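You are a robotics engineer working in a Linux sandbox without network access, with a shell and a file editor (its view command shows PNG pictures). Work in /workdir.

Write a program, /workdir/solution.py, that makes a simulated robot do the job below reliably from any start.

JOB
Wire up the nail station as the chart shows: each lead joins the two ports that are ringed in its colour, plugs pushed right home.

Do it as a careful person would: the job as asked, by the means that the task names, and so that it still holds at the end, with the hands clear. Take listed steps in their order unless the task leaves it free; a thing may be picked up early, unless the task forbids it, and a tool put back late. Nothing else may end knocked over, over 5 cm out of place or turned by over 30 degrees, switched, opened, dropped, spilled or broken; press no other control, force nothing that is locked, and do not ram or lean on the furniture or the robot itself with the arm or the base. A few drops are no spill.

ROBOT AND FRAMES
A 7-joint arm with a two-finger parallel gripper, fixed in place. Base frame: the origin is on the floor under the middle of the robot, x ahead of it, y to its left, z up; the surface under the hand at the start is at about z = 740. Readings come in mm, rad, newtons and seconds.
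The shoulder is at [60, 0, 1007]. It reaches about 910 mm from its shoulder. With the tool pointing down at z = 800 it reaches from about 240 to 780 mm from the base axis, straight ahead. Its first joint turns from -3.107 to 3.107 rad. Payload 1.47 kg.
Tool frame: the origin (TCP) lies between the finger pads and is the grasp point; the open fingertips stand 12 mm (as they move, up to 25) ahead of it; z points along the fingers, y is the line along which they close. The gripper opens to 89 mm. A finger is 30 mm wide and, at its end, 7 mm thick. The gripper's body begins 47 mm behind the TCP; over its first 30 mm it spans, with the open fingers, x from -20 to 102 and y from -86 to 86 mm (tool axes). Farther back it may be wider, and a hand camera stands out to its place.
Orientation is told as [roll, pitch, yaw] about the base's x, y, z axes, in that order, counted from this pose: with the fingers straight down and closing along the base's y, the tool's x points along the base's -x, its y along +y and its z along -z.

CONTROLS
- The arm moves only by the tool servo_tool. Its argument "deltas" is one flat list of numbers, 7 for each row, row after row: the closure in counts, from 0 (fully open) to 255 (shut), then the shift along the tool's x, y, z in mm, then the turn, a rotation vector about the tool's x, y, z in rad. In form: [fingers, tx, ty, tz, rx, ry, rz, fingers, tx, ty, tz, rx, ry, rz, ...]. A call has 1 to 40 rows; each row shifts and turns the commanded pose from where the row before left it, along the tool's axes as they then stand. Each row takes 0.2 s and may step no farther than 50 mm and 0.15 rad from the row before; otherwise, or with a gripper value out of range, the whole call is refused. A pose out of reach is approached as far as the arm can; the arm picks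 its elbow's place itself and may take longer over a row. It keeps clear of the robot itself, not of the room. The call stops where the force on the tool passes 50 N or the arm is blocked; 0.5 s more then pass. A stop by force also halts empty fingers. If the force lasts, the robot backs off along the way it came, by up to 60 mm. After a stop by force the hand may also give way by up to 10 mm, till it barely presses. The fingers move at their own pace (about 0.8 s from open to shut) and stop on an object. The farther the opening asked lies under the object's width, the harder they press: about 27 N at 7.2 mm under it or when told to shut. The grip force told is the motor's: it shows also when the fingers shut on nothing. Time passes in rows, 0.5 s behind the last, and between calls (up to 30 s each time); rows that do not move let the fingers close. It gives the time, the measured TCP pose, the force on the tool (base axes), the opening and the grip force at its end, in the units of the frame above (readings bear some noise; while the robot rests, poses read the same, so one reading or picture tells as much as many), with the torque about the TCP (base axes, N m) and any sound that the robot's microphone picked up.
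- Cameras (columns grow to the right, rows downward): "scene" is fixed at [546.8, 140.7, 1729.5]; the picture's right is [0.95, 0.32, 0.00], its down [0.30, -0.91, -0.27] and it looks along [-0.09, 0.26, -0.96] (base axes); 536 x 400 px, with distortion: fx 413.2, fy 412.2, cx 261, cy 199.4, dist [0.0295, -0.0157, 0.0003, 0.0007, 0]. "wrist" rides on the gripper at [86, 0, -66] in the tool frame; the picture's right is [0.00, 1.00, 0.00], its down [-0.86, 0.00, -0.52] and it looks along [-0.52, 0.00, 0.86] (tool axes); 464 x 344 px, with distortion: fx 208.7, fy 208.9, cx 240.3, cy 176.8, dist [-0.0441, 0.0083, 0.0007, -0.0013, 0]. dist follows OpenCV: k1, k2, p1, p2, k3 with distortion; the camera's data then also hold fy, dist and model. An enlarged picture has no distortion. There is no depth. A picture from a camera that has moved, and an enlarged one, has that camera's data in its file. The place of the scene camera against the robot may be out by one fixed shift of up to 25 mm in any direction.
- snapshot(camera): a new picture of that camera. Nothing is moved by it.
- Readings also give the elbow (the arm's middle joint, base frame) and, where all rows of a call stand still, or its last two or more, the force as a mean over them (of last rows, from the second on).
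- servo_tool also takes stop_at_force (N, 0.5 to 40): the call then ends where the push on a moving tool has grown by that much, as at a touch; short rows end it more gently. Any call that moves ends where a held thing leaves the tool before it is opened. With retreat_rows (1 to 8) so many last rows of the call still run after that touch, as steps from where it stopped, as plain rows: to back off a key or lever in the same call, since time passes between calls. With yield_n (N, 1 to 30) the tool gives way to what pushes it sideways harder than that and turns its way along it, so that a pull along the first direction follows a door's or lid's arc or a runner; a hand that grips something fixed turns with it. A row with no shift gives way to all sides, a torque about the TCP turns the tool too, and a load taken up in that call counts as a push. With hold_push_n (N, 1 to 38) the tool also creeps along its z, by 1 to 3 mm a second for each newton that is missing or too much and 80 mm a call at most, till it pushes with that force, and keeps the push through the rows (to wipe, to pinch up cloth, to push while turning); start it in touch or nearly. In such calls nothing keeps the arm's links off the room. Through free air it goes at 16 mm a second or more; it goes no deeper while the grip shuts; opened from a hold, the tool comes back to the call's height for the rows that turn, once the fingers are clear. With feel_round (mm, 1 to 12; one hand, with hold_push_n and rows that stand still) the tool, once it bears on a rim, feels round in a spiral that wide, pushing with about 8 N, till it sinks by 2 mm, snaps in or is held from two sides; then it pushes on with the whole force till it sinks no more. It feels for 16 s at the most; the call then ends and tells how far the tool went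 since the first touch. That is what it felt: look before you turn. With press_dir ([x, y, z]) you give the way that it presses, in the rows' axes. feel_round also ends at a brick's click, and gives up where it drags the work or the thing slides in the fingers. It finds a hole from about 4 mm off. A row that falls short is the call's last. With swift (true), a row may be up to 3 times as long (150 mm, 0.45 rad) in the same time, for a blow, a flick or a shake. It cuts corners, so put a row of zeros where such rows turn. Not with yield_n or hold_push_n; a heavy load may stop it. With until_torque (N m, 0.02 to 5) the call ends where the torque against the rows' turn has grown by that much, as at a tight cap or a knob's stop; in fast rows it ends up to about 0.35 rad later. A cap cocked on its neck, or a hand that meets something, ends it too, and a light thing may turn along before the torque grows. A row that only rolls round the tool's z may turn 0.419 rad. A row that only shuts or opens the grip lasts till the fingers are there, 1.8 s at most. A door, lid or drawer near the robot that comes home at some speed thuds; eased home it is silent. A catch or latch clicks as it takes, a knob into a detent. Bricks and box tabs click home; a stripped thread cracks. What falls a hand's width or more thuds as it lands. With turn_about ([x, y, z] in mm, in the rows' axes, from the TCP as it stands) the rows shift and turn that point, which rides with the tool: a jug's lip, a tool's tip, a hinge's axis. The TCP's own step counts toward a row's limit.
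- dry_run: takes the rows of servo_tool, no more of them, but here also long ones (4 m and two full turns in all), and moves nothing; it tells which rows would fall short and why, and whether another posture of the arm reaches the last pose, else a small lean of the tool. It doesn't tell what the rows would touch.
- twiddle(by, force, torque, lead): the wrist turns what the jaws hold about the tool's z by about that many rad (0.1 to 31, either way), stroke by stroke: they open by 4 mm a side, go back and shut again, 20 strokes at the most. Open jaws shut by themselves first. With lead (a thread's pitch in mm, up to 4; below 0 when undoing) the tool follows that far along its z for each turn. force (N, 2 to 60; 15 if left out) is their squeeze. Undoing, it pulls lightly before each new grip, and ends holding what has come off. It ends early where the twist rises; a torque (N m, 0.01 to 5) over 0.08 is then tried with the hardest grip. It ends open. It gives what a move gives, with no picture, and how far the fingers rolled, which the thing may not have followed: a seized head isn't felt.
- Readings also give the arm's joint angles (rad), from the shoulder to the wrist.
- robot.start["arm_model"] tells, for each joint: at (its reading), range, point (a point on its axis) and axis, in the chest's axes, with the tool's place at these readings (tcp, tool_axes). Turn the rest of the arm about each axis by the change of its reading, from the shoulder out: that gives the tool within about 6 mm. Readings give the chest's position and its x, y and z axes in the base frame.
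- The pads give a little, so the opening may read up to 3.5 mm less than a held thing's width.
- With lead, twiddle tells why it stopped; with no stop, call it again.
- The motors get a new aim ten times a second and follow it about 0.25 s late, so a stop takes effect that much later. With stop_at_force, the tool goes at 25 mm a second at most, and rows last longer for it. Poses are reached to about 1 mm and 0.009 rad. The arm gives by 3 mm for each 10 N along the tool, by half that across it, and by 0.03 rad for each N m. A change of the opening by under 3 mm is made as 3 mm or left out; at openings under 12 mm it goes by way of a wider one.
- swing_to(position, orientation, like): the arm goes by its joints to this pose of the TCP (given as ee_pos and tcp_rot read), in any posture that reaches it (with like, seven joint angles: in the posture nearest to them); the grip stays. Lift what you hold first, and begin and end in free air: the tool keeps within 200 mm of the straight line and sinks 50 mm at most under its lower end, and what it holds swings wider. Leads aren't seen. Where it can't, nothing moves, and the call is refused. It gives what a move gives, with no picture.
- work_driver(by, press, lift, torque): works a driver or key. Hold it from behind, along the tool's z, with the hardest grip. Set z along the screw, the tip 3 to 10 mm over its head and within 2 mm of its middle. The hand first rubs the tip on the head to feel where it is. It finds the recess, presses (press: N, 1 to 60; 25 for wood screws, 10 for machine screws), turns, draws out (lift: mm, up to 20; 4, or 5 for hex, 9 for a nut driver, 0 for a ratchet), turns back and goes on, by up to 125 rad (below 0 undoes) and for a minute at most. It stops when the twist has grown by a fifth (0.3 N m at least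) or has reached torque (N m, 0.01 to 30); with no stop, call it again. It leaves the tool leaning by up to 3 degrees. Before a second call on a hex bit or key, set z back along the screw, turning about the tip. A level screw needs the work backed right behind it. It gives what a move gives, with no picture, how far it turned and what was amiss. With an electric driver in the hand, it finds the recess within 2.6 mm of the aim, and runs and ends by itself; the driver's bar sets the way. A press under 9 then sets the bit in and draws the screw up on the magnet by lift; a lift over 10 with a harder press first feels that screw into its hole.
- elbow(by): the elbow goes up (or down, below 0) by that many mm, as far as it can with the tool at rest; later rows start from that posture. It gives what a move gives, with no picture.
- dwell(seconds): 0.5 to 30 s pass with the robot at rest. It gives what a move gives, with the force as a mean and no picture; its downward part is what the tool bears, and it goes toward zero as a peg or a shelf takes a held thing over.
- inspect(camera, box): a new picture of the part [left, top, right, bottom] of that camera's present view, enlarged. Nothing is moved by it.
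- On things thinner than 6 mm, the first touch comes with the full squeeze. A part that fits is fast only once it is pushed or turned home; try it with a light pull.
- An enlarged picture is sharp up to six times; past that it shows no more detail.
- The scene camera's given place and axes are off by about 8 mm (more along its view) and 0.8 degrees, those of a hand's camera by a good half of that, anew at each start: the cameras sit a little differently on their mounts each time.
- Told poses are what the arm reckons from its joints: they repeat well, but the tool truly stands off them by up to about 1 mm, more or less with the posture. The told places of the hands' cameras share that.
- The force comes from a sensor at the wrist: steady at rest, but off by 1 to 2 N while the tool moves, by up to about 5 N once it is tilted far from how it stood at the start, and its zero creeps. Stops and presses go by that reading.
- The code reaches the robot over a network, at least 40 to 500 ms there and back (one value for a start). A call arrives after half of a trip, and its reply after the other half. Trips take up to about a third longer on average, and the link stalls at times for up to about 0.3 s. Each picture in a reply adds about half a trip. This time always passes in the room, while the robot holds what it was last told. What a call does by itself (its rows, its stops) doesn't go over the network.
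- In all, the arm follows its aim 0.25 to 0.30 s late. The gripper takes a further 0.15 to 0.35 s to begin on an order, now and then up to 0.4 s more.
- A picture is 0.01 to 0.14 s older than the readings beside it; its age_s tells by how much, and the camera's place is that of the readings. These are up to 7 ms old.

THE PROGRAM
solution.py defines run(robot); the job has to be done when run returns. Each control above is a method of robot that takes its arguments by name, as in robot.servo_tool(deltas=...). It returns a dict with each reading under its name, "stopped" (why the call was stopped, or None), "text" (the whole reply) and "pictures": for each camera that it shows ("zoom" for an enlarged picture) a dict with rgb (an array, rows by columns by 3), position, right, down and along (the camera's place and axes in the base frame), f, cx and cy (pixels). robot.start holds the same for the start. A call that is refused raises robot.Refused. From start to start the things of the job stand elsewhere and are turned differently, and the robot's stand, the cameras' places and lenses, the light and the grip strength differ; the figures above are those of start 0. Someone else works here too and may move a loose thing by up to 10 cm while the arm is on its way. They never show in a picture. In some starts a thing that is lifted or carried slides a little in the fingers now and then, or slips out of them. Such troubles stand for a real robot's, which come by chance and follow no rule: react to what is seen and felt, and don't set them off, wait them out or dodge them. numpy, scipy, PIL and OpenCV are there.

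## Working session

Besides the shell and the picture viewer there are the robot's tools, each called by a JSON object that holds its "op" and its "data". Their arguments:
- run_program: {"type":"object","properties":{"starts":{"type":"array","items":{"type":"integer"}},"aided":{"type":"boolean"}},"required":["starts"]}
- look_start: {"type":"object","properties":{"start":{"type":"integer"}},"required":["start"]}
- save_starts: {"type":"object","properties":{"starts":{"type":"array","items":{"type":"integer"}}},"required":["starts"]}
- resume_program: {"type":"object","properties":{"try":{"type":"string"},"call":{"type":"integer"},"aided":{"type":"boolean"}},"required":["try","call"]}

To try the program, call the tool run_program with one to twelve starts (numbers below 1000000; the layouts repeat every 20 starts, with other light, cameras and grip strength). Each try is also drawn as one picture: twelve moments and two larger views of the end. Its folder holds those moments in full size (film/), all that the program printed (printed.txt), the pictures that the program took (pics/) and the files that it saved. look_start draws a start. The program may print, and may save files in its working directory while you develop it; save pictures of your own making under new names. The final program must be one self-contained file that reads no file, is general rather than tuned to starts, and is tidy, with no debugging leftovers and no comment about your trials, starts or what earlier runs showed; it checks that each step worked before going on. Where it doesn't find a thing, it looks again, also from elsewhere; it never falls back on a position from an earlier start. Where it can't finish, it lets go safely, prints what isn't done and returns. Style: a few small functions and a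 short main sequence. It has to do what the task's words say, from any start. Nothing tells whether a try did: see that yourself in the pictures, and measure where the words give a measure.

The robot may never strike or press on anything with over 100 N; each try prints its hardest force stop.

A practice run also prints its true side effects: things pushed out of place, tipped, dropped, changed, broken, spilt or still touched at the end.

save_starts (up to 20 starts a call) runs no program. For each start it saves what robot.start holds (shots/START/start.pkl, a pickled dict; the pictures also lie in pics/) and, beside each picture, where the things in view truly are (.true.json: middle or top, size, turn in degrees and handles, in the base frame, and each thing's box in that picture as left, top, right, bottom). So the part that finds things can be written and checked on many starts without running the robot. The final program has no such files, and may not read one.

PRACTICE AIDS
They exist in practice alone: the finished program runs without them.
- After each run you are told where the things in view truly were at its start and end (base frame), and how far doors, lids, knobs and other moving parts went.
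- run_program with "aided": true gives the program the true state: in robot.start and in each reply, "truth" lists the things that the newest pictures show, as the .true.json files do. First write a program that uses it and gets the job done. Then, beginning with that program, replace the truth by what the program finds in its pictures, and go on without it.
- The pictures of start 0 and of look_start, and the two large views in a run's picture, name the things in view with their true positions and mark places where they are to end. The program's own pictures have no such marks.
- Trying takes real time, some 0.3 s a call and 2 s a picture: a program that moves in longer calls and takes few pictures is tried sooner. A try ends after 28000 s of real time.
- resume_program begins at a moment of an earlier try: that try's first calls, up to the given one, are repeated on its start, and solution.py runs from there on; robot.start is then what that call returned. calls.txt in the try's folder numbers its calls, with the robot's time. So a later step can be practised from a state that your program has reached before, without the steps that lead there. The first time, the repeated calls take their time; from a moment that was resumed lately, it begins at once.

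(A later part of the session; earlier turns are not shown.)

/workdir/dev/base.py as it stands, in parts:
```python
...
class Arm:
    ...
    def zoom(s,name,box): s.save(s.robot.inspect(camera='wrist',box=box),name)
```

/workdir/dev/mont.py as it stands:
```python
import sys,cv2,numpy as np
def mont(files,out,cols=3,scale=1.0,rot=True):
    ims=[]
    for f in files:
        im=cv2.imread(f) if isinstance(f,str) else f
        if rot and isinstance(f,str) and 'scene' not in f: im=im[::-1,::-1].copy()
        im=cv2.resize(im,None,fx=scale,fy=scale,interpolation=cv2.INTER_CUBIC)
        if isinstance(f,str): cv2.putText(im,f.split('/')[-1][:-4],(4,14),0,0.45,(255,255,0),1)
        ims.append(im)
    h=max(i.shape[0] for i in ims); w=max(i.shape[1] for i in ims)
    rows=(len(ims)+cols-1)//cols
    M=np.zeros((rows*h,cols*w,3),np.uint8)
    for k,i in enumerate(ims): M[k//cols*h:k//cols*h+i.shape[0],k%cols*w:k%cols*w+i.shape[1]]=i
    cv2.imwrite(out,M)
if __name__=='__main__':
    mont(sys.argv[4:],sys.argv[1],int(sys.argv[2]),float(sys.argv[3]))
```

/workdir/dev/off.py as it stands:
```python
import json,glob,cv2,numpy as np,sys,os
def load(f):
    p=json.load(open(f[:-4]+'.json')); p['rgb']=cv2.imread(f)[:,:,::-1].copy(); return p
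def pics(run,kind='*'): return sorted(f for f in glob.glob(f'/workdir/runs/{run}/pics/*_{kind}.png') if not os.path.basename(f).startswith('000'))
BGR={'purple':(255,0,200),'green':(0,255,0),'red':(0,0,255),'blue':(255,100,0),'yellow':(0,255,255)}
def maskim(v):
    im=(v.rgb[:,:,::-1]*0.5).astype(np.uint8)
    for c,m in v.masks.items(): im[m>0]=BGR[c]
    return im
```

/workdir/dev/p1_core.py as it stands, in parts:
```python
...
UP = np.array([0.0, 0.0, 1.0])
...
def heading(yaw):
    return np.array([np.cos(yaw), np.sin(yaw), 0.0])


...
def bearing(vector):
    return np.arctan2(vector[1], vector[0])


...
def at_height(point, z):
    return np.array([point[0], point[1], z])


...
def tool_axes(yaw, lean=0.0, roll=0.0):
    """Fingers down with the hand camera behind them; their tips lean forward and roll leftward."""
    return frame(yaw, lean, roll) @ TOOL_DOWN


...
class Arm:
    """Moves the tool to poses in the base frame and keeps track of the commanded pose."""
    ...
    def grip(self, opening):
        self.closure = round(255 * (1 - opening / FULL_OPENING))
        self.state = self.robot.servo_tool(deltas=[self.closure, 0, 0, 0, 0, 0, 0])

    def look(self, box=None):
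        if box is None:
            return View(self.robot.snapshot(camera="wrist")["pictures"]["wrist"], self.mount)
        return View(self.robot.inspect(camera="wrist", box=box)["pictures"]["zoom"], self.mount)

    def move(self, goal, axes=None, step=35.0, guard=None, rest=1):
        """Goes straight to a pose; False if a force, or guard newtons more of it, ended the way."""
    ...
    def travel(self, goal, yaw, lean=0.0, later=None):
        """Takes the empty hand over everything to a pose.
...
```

View /workdir/start0/pics/000_scene.png

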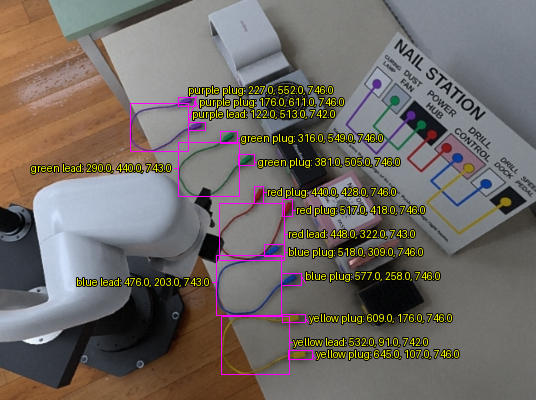

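```bash
cd /workdir && python3 -c "
import json
d=json.load(open('shots/0/pics/000_scene.true.json'))
print(type(d))
for t in (d if isinstance(d,list) else d['things']): print(t)
" | cut -c1-260; cat dev/t_plug.py dev/base.py | head -80
```

```text
<class 'dict'>
{'name': 'purple lead', 'centre': [122.0, 513.0, 742.0], 'corners': [[60.0, 521.0, 742.0], [116.0, 450.0, 741.0], [210.0, 538.0, 746.0], [159.0, 597.0, 746.0]], 'top_z': 747.0, 'box': [130, 103, 188, 151]}
{'name': 'purple plug', 'centre': [176.0, 611.0, 746.0], 'size': [13.0, 13.0, 48.0], 'yaw': -49.0, 'tilt': 90, 'foot_top_z': [740.0, 753.0], 'box': [178, 97, 195, 106]}
{'name': 'purple plug', 'centre': [227.0, 552.0, 746.0], 'size': [13.0, 13.0, 48.0], 'yaw': -49.0, 'tilt': 90, 'foot_top_z': [740.0, 753.0], 'box': [188, 122, 205, 130]}
{'name': 'green lead', 'centre': [290.0, 440.0, 743.0], 'corners': [[304.0, 531.0, 746.0], [228.0, 423.0, 742.0], [297.0, 377.0, 742.0], [369.0, 487.0, 746.0]], 'top_z': 747.0, 'box': [178, 142, 239, 196]}
{'name': 'green plug', 'centre': [316.0, 549.0, 746.0], 'size': [13.0, 13.0, 48.0], 'yaw': -34.0, 'tilt': 90, 'foot_top_z': [740.0, 753.0], 'box': [220, 131, 237, 143]}
{'name': 'green plug', 'centre': [381.0, 505.0, 746.0], 'size': [13.0, 13.0, 48.0], 'yaw': -34.0, 'tilt': 90, 'foot_top_z': [740.0, 753.0], 'box': [238, 154, 254, 165]}
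{'name': 'red lead', 'centre': [448.0, 322.0, 743.0], 'corners': [[437.0, 406.0, 746.0], [397.0, 275.0, 742.0], [478.0, 275.0, 742.0], [514.0, 396.0, 746.0]], 'top_z': 747.0, 'box': [219, 203, 284, 260]}
{'name': 'red plug', 'centre': [440.0, 428.0, 746.0], 'size': [13.0, 13.0, 48.0], 'yaw': -8.0, 'tilt': 90, 'foot_top_z': [740.0, 753.0], 'box': [254, 186, 263, 203]}
{'name': 'red plug', 'centre': [517.0, 418.0, 746.0], 'size': [13.0, 13.0, 48.0], 'yaw': -8.0, 'tilt': 90, 'foot_top_z': [740.0, 753.0], 'box': [282, 199, 292, 216]}
{'name': 'blue lead', 'centre': [476.0, 203.0, 743.0], 'corners': [[502.0, 291.0, 746.0], [416.0, 207.0, 742.0], [470.0, 140.0, 742.0], [561.0, 240.0, 746.0]], 'top_z': 747.0, 'box': [216, 255, 281, 315]}
{'name': 'blue plug', 'centre': [518.0, 309.0, 746.0], 'size': [13.0, 13.0, 52.0], 'yaw': -41.0, 'tilt': 90, 'foot_top_z': [740.0, 753.0], 'box': [264, 244, 284, 256]}
{'name': 'blue plug', 'centre': [577.0, 258.0, 746.0], 'size': [13.0, 13.0, 52.0], 'yaw': -41.0, 'tilt': 90, 'foot_top_z': [740.0, 753.0], 'box': [281, 273, 301, 285]}
{'name': 'yellow lead', 'centre': [532.0, 91.0, 742.0], 'corners': [[474.0, 114.0, 742.0], [508.0, 33.0, 739.0], [624.0, 96.0, 746.0], [587.0, 165.0, 746.0]], 'top_z': 747.0, 'box': [221, 316, 289, 374]}
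{'name': 'yellow plug', 'centre': [609.0, 176.0, 746.0], 'size': [13.0, 13.0, 52.0], 'yaw': -62.0, 'tilt': 90, 'foot_top_z': [740.0, 753.0], 'box': [282, 314, 305, 322]}
{'name': 'yellow plug', 'centre': [645.0, 107.0, 746.0], 'size': [13.0, 13.0, 52.0], 'yaw': -62.0, 'tilt': 90, 'foot_top_z': [740.0, 753.0], 'box': [288, 350, 312, 359]}
from off import *
import time
exec(open('p1_core.py').read()+open('p2_plug.py').read())
np.set_printoptions(suppress=True,linewidth=200)
for st in (0,3,4,19):
    run=f'007_start{st}'
    T=[t for t in json.load(open(f'../shots/{st}/pics/000_scene.true.json'))['things'] if 'plug' in t['name']]
    ports=[]
    for f in pics(run): note_rings(View(load(f)),ports)
    ports=[p for p in ports if len(p.sightings)>1]
    mount=adjust(ports); E=[]; t0=time.time(); n=0
    for f in pics(run)[:7]:
        v=View(load(f),mount)
        for c in COLOURS:
            n+=1
            for p in plugs_in(v,c,ports):
                def tn(t): return np.array(t['centre'])+heading(np.radians(t['yaw']+90))*(14 if t['size'][2]==48 else 12)
                t=min((t for t in T if c in t['name']),key=lambda t:np.linalg.norm(tn(t)-p.nose))
                y=np.radians(t['yaw']+90); d=p.nose-tn(t)
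                e=[d@heading(y),d@leftward(y),np.degrees(wrap(p.yaw-y)),p.match]
                if np.hypot(*e[:2])>4 or abs(e[2])>6: print('  bad',f[-13:],c,np.round(e,2),v.project(p.nose).round())
                else: E.append(e)
    E=np.array(E); print(st,len(E),E.mean(0).round(2),E.std(0).round(2),E[:,3].min(),(time.time()-t0)/n)
import pickle, time
import numpy as np, cv2
from scipy.spatial.transform import Rotation as Rot
R0=np.diag([-1.,1,-1])
def rot_of(r): return Rot.from_euler('xyz',r['tcp_rot']).as_matrix()@R0
def down(yaw,tilt=0.): return Rot.from_euler('ZY',[yaw,-tilt]).as_matrix()@R0
def hd(yaw): return np.array([np.cos(yaw),np.sin(yaw),0])
class Arm:
    def __init__(s,robot,grip=0):
        s.robot=robot; s.r=robot.start; s.grip=grip; s.n=0; s.cp=s.p; s.cR=s.R; s.quiet=False
    @property
    def p(s): return np.array(s.r['ee_pos'])
    @property
    def R(s): return rot_of(s.r)
    def rows(s,p,R,step=40,turn=0.14):
        p0=s.cp; Ra=s.cR
        rv=Rot.from_matrix(Ra.T@R).as_rotvec()
        n=max(1,int(np.ceil(max(np.linalg.norm(p-p0)/step,np.linalg.norm(rv)/turn))))
        out=[]
        for i in range(n):
            Ri=Ra@Rot.from_rotvec(rv*i/n).as_matrix()
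            out+=[s.grip,*(Ri.T@(p-p0)/n),*(rv/n)]
        s.cp=p.copy(); s.cR=R.copy()
        return [float(v) for v in out]
    def call(s,rows,**k):
        t=time.time()
        s.r=r=s.robot.servo_tool(deltas=rows,**k)
        known={'stopped','text','t','ee_pos','tcp_rot','force','wrist_torque','width','grasp_force','joint angles','elbow','chest position','chest axes','pictures','truth','mean force',"joints allow a turn about the tool's z of"}
        if not s.quiet:
            print('t%.1f'%r['t'],k or '','p',r['ee_pos'],'err',np.round(s.p-s.cp,1),np.round(Rot.from_matrix(s.R@s.cR.T).as_rotvec(),3),'F',r.get('mean force',r['force']),'w',r['width'],r['grasp_force'],r['stopped'] or '',{a:b for a,b in r.items() if a not in known} or '')
        if r['stopped']: s.cp=s.p; s.cR=s.R
        return s.r
    def move(s,p,R=None,step=40,settle=0,**k):
        R=s.cR if R is None else R
        return s.call(s.rows(np.array(p,float),R,step)+[s.grip,0,0,0,0,0,0]*settle,**k)
    def still(s,n=1,**k): return s.call([s.grip,0,0,0,0,0,0]*n,**k)
    def save(s,r,name):
        d={k:v for k,v in r.items()}; d['state']={k:v for k,v in s.r.items() if k!='pictures'}
        pickle.dump(d,open(name+'.pkl','wb'))
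    def snap(s,name): s.save(s.robot.snapshot(camera='wrist'),name)
    def zoom(s,name,box): s.save(s.robot.inspect(camera='wrist',box=box),name)
```

```bash
cd /workdir && cat > dev/layouts.py <<'EOF'
import json,numpy as np,cv2
U={'purple':(-330,-112),'green':(-220,-70),'red':(-28,40),'blue':(82,205),'yellow':(124,305)}
d=json.load(open('/workdir/shots/0/pics/000_scene.true.json'))
print([t['name'] for t in d['things']])
for t in d['things'][15:]: print(t)
EOF
python3 dev/layouts.py | cut -c1-300
```

```text
['purple lead', 'purple plug', 'purple plug', 'green lead', 'green plug', 'green plug', 'red lead', 'red plug', 'red plug', 'blue lead', 'blue plug', 'blue plug', 'yellow lead', 'yellow plug', 'yellow plug']
```

```bash
cd /workdir && cp solution.py dev/sol_008.py && cat dev/p1_core.py dev/p2_plug.py > solution.py && cat >> solution.py <<'EOF'

def rows_for(arm, poses):
    rows=[]; p,R=arm.aim,arm.aim_axes
    for g,A in poses:
        rows+=[arm.closure,*(R.T@(g-p)),*Rotation.from_matrix(R.T@A).as_rotvec()]
        p,R=g,A
    return [float(x) for x in rows]
def show(r): print({k:v for k,v in r.items() if k not in('pictures','chest axes','chest position')})
def run(robot):
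    arm=Arm(robot)
    arm.grip(22)
    middle=np.array([535,458,766.]); yaw=np.pi/4
    arm.travel(at_height(middle-114*heading(yaw),1114),yaw)
    print(arm.state['joint angles'],arm.position,arm.state['elbow'])
    for box in ([0,25,175,157],[145,25,320,157],[289,25,464,157]): arm.look(box)
    arm.look()
    pl=np.array([640,118,769.]); py=np.radians(-24); port=np.array([751.5,242.6,766])
    def test():
        for name,poses in (('plug',[(at_height(pl,875),tool_axes(py,.03)),(pl,tool_axes(py,.03))]),
          ('port',[(at_height(port-100*heading(yaw),875),tool_axes(yaw,.03,-.08)),(port-10*heading(yaw)+22*UP,tool_axes(yaw,.03,-.08))]),
          ('both',[(at_height(pl,875),tool_axes(py,.03)),(pl,tool_axes(py,.03)),(at_height(port-100*heading(yaw),810),tool_axes(yaw,.03,-.08)),(port-10*heading(yaw)+22*UP,tool_axes(yaw,.03,-.08))])):
            print(name); show(robot.dry_run(deltas=rows_for(arm,poses)))
    test()
    j=list(arm.state['joint angles']); like=[bearing(arm.aim),j[1],0,j[3],0,j[5],-j[6]]
    r=robot.swing_to(position=arm.state['ee_pos'],orientation=arm.state['tcp_rot'],like=[float(x) for x in like]); show(r)
    arm.state=r
    test()
    arm.move(arm.aim); print(arm.state['joint angles'],arm.position,arm.state['elbow'])
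EOF
```

```text
(no output)
```

{"op": "run_program", "data": {"starts": [0]}}

```text
start 0: the program ran to its end; ended at 22 s after 17 calls; force stops 0; side effects: none; picture: runs/009_start0/film.png
truly, at the start (base frame, mm): purple lead middle [122.0, 513.0, 742.0]; purple plug middle [176.0, 611.0, 746.0], turned -49.0 degrees; purple plug middle [227.0, 552.0, 746.0], turned -49.0 degrees; green lead middle [290.0, 440.0, 743.0]; green plug middle [316.0, 549.0, 746.0], turned -34.0 degrees; green plug middle [381.0, 505.0, 746.0], turned -34.0 degrees; red lead middle [448.0, 322.0, 743.0]; red plug middle [440.0, 428.0, 746.0], turned -8.0 degrees; red plug middle [517.0, 418.0, 746.0], turned -8.0 degrees; blue lead middle [476.0, 203.0, 743.0]; blue plug middle [518.0, 309.0, 746.0], turned -41.0 degrees; blue plug middle [577.0, 258.0, 746.0], turned -41.0 degrees; yellow lead middle [532.0, 91.0, 742.0]; yellow plug middle [609.0, 176.0, 746.0], turned -62.0 degrees; yellow plug middle [645.0, 107.0, 746.0], turned -62.0 degrees
truly, at the end (base frame, mm): purple lead middle [122.0, 513.0, 742.0]; purple plug middle [176.0, 611.0, 746.0], turned -49.0 degrees; purple plug middle [227.0, 552.0, 746.0], turned -49.0 degrees; green lead middle [290.0, 440.0, 743.0]; green plug middle [316.0, 549.0, 746.0], turned -34.0 degrees; green plug middle [381.0, 505.0, 746.0], turned -34.0 degrees; red lead middle [448.0, 322.0, 743.0]; red plug middle [440.0, 428.0, 746.0], turned -8.0 degrees; red plug middle [517.0, 418.0, 746.0], turned -8.0 degrees; blue lead middle [476.0, 203.0, 743.0]; blue plug middle [518.0, 309.0, 746.0], turned -41.0 degrees; blue plug middle [577.0, 258.0, 746.0], turned -41.0 degrees; yellow lead middle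 [532.0, 91.0, 742.0]; yellow plug middle [609.0, 176.0, 746.0], turned -62.0 degrees; yellow plug middle [645.0, 107.0, 746.0], turned -62.0 degrees
[1.037, 0.284, -0.351, 1.274, 0.101, 1.599, 3.056] [ 454.   377.5 1114.1] [142.0, 103.0, 1273.7]
plug
{'stopped': None, 'text': 'would fall short: row 1, 2 (row 1: joint 7 at its end (1 is at the shoulder); short by 10.0 mm and 0.035 rad; another posture of the arm reaches the last pose)', 'would fall short': 'row 1, 2 (row 1: joint 7 at its end (1 is at the shoulder); short by 10.0 mm and 0.035 rad; another posture of the arm reaches the last pose)'}
port
{'stopped': None, 'text': 'every row is in reach', 'every row is in reach': ''}
both
{'stopped': None, 'text': 'would fall short: row 1, 2 (row 1: joint 7 at its end (1 is at the shoulder); short by 10.0 mm and 0.035 rad; another posture of the arm reaches the last pose)', 'would fall short': 'row 1, 2 (row 1: joint 7 at its end (1 is at the shoulder); short by 10.0 mm and 0.035 rad; another posture of the arm reaches the last pose)'}
{'stopped': None, 'text': 't: 20.1\nee_pos: [453.8, 377.1, 1114.5]\ntcp_rot: [0.006, 0.004, 0.789]\nforce: [0.1, -0.3, 0.1]\nwrist_torque: [0.05, 0.02, 0.0]\nwidth: 21.9\ngrasp_force: 0.0\njoint angles: [0.333, 0.311, 0.557, 1.267, -0.157, 1.611, -3.068]\nelbow: [176.0, 70.3, 1272.0]\nchest position: [0.1, -0.0, 1007.0]\nchest axes: [[1.0, 0.0, 0.0], [0.0, 1.0, 0.0], [0.0, 0.0, 1.0]]', 't': 20.1, 'ee_pos': [453.8, 377.1, 1114.5], 'tcp_rot': [0.006, 0.004, 0.789], 'force': [0.1, -0.3, 0.1], 'wrist_torque': [0.05, 0.02, 0.0], 'width': 21.9, 'grasp_force': 0.0, 'joint angles': [0.333, 0.311, 0.557, 1.267, -0.157, 1.611, -3.068], 'elbow': [176.0, 70.3, 1272.0]}
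plug
{'stopped': None, 'text': 'every row is in reach', 'every row is in reach': ''}
port
{'stopped': None, 'text': 'would fall short: row 2 (row 2: joint 7 at its end (1 is at the shoulder); short by 115.0 mm and 0.0 rad; another posture of the arm reaches the last pose)', 'would fall short': 'row 2 (row 2: joint 7 at its end (1 is at the shoulder); short by 115.0 mm and 0.0 rad; another posture of the arm reaches the last pose)'}
both
{'stopped': None, 'text': 'would fall short: row 4 (row 4: joint 7 at its end (1 is at the shoulder); short by 70.0 mm and 0.0 rad; another posture of the arm reaches the last pose)', 'would fall short': 'row 4 (row 4: joint 7 at its end (1 is at the shoulder); short by 70.0 mm and 0.0 rad; another posture of the arm reaches the last pose)'}
[0.335, 0.311, 0.557, 1.267, -0.157, 1.611, -3.067] [ 453.8  377.1 1114.5] [176.0, 70.3, 1272.0]
```

```bash
cd /workdir && ls runs/009_start0/pics | grep png; python3 dev/mont.py v/a.png 2 1.3 $(ls runs/009_start0/pics/*.png | grep -v 000_); cat runs/009_start0/calls.txt | cut -c1-150
```

```text
000_scene.png
000_wrist.png
007_zoom.png
008_zoom.png
009_zoom.png
010_wrist.png
1 1.7 s servo_tool
2 2.7 s servo_tool
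3 6.2 s servo_tool
4 7.3 s elbow
5 9.7 s servo_tool
6 9.9 s inspect
7 10.4 s inspect
8 10.8 s inspect
9 11.3 s snapshot
10 11.7 s dry_run
11 12.0 s dry_run
12 12.3 s dry_run
13 20.1 s swing_to
14 20.4 s dry_run
15 20.7 s dry_run
16 21.0 s dry_run
17 22.2 s servo_tool
```

View /workdir/v/a.png

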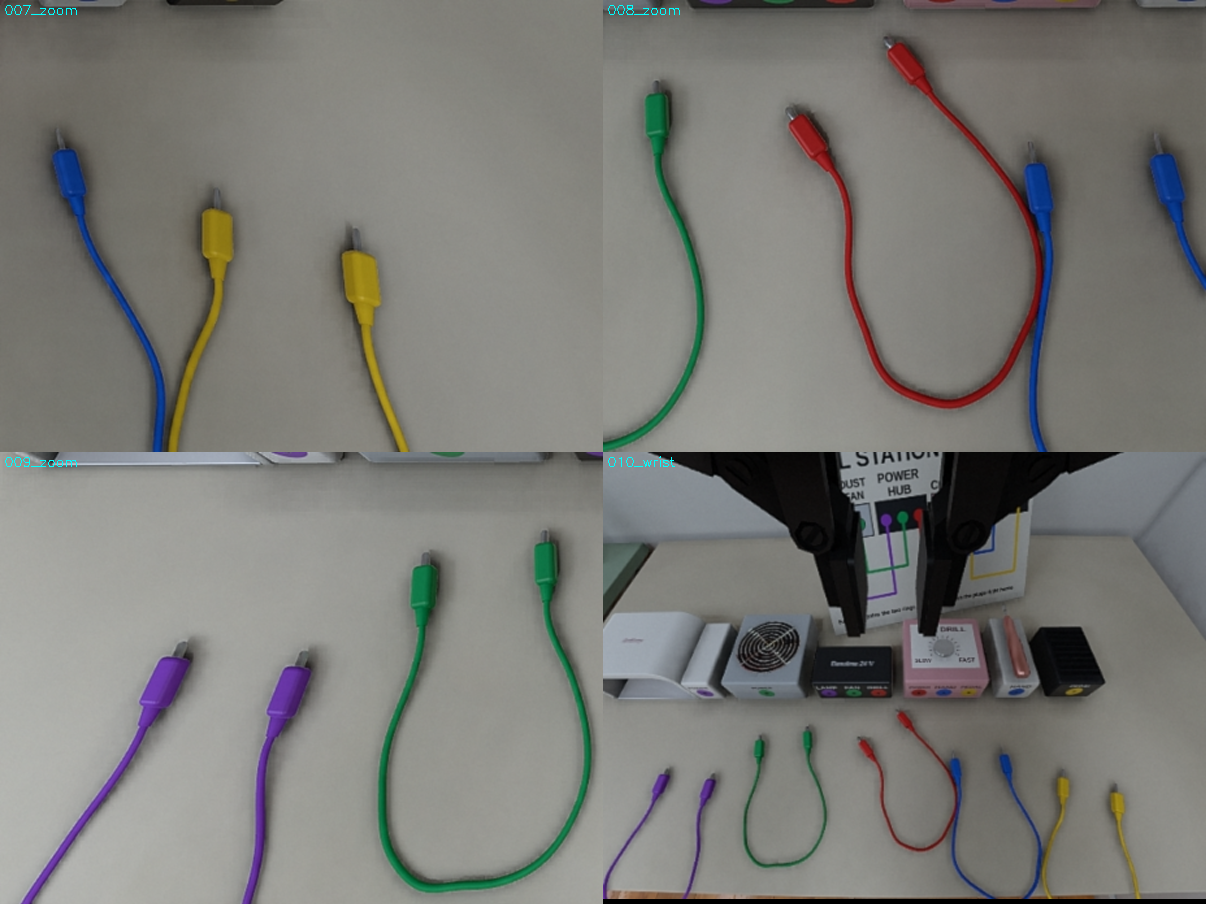

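```bash
cd /workdir && Z=$(ls runs/008_start0/pics/*zoom.png); echo $Z | tr ' ' '\n' | xargs -n1 basename | tr '\n' ' '; python3 - <<'EOF'
import glob,sys
sys.path.insert(0,'dev')
from mont import mont
z=sorted(glob.glob('runs/008_start0/pics/*zoom.png'))
w=sorted(glob.glob('runs/008_start0/pics/*wrist.png'))
after=[min(f for f in w if f[-13:-10]>g[-12:-9]) for g in z]
mont([z[0],z[4],z[8],after[0],after[5],after[8]],'v/a.png',3,0.95)
EOF
```

```text
037_zoom.png 066_zoom.png 098_zoom.png 127_zoom.png 157_zoom.png 185_zoom.png 218_zoom.png 245_zoom.png 279_zoom.png 313_zoom.png Traceback (most recent call last):
  File "<stdin>", line 6, in <module>
ValueError: min() iterable argument is empty
```

View /workdir/v/a.png

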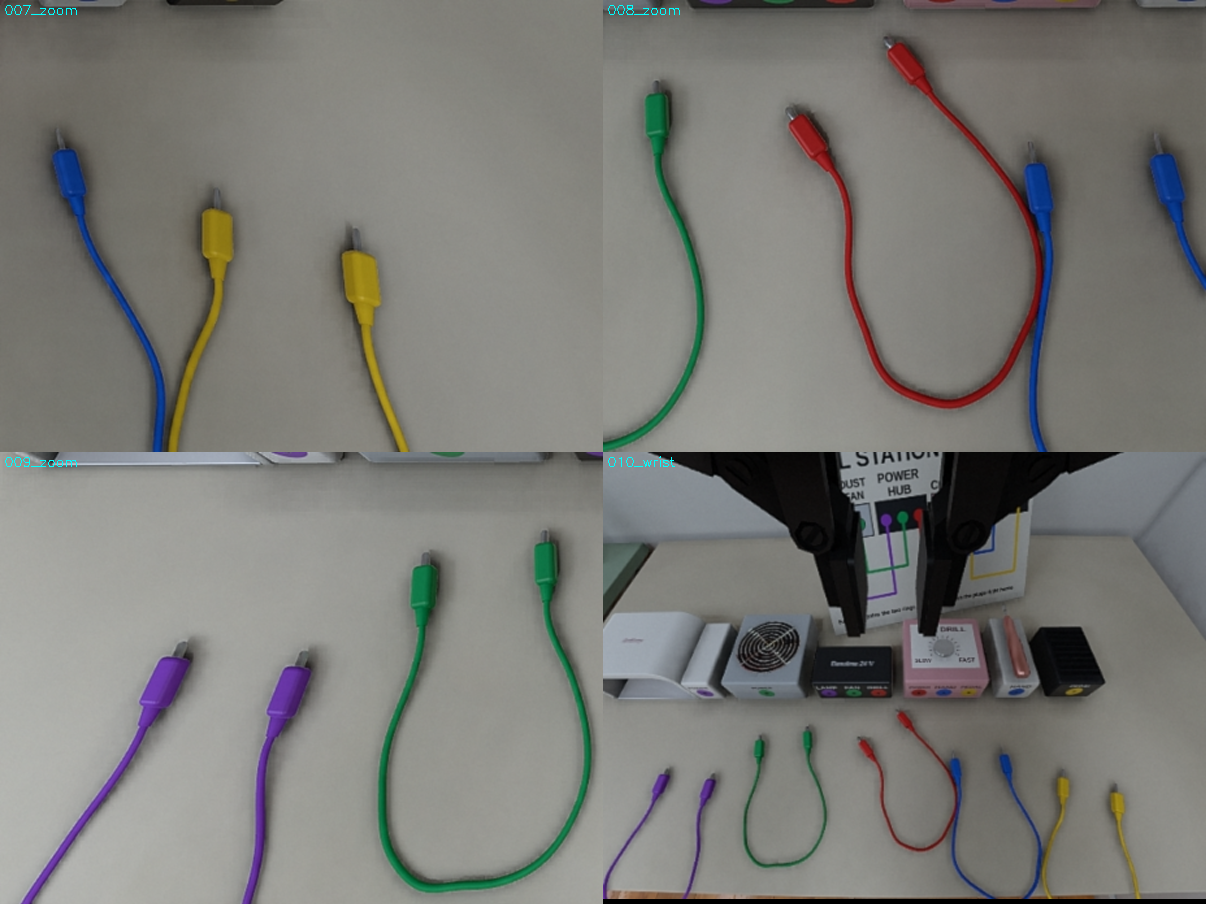

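```bash
cd /workdir && python3 - <<'EOF'
import glob,sys,os
sys.path.insert(0,'dev')
from mont import mont
z=sorted(glob.glob('runs/008_start0/pics/*zoom.png'))
w=sorted(glob.glob('runs/008_start0/pics/*wrist.png'))
n=lambda f:int(os.path.basename(f)[:3])
after=[min(f for f in w if n(f)>n(g)) for g in z[:9]]
mont([z[0],z[4],z[8],after[0],after[5],after[8]],'v/a.png',3,0.95)
EOF
```

```text
(no output)
```

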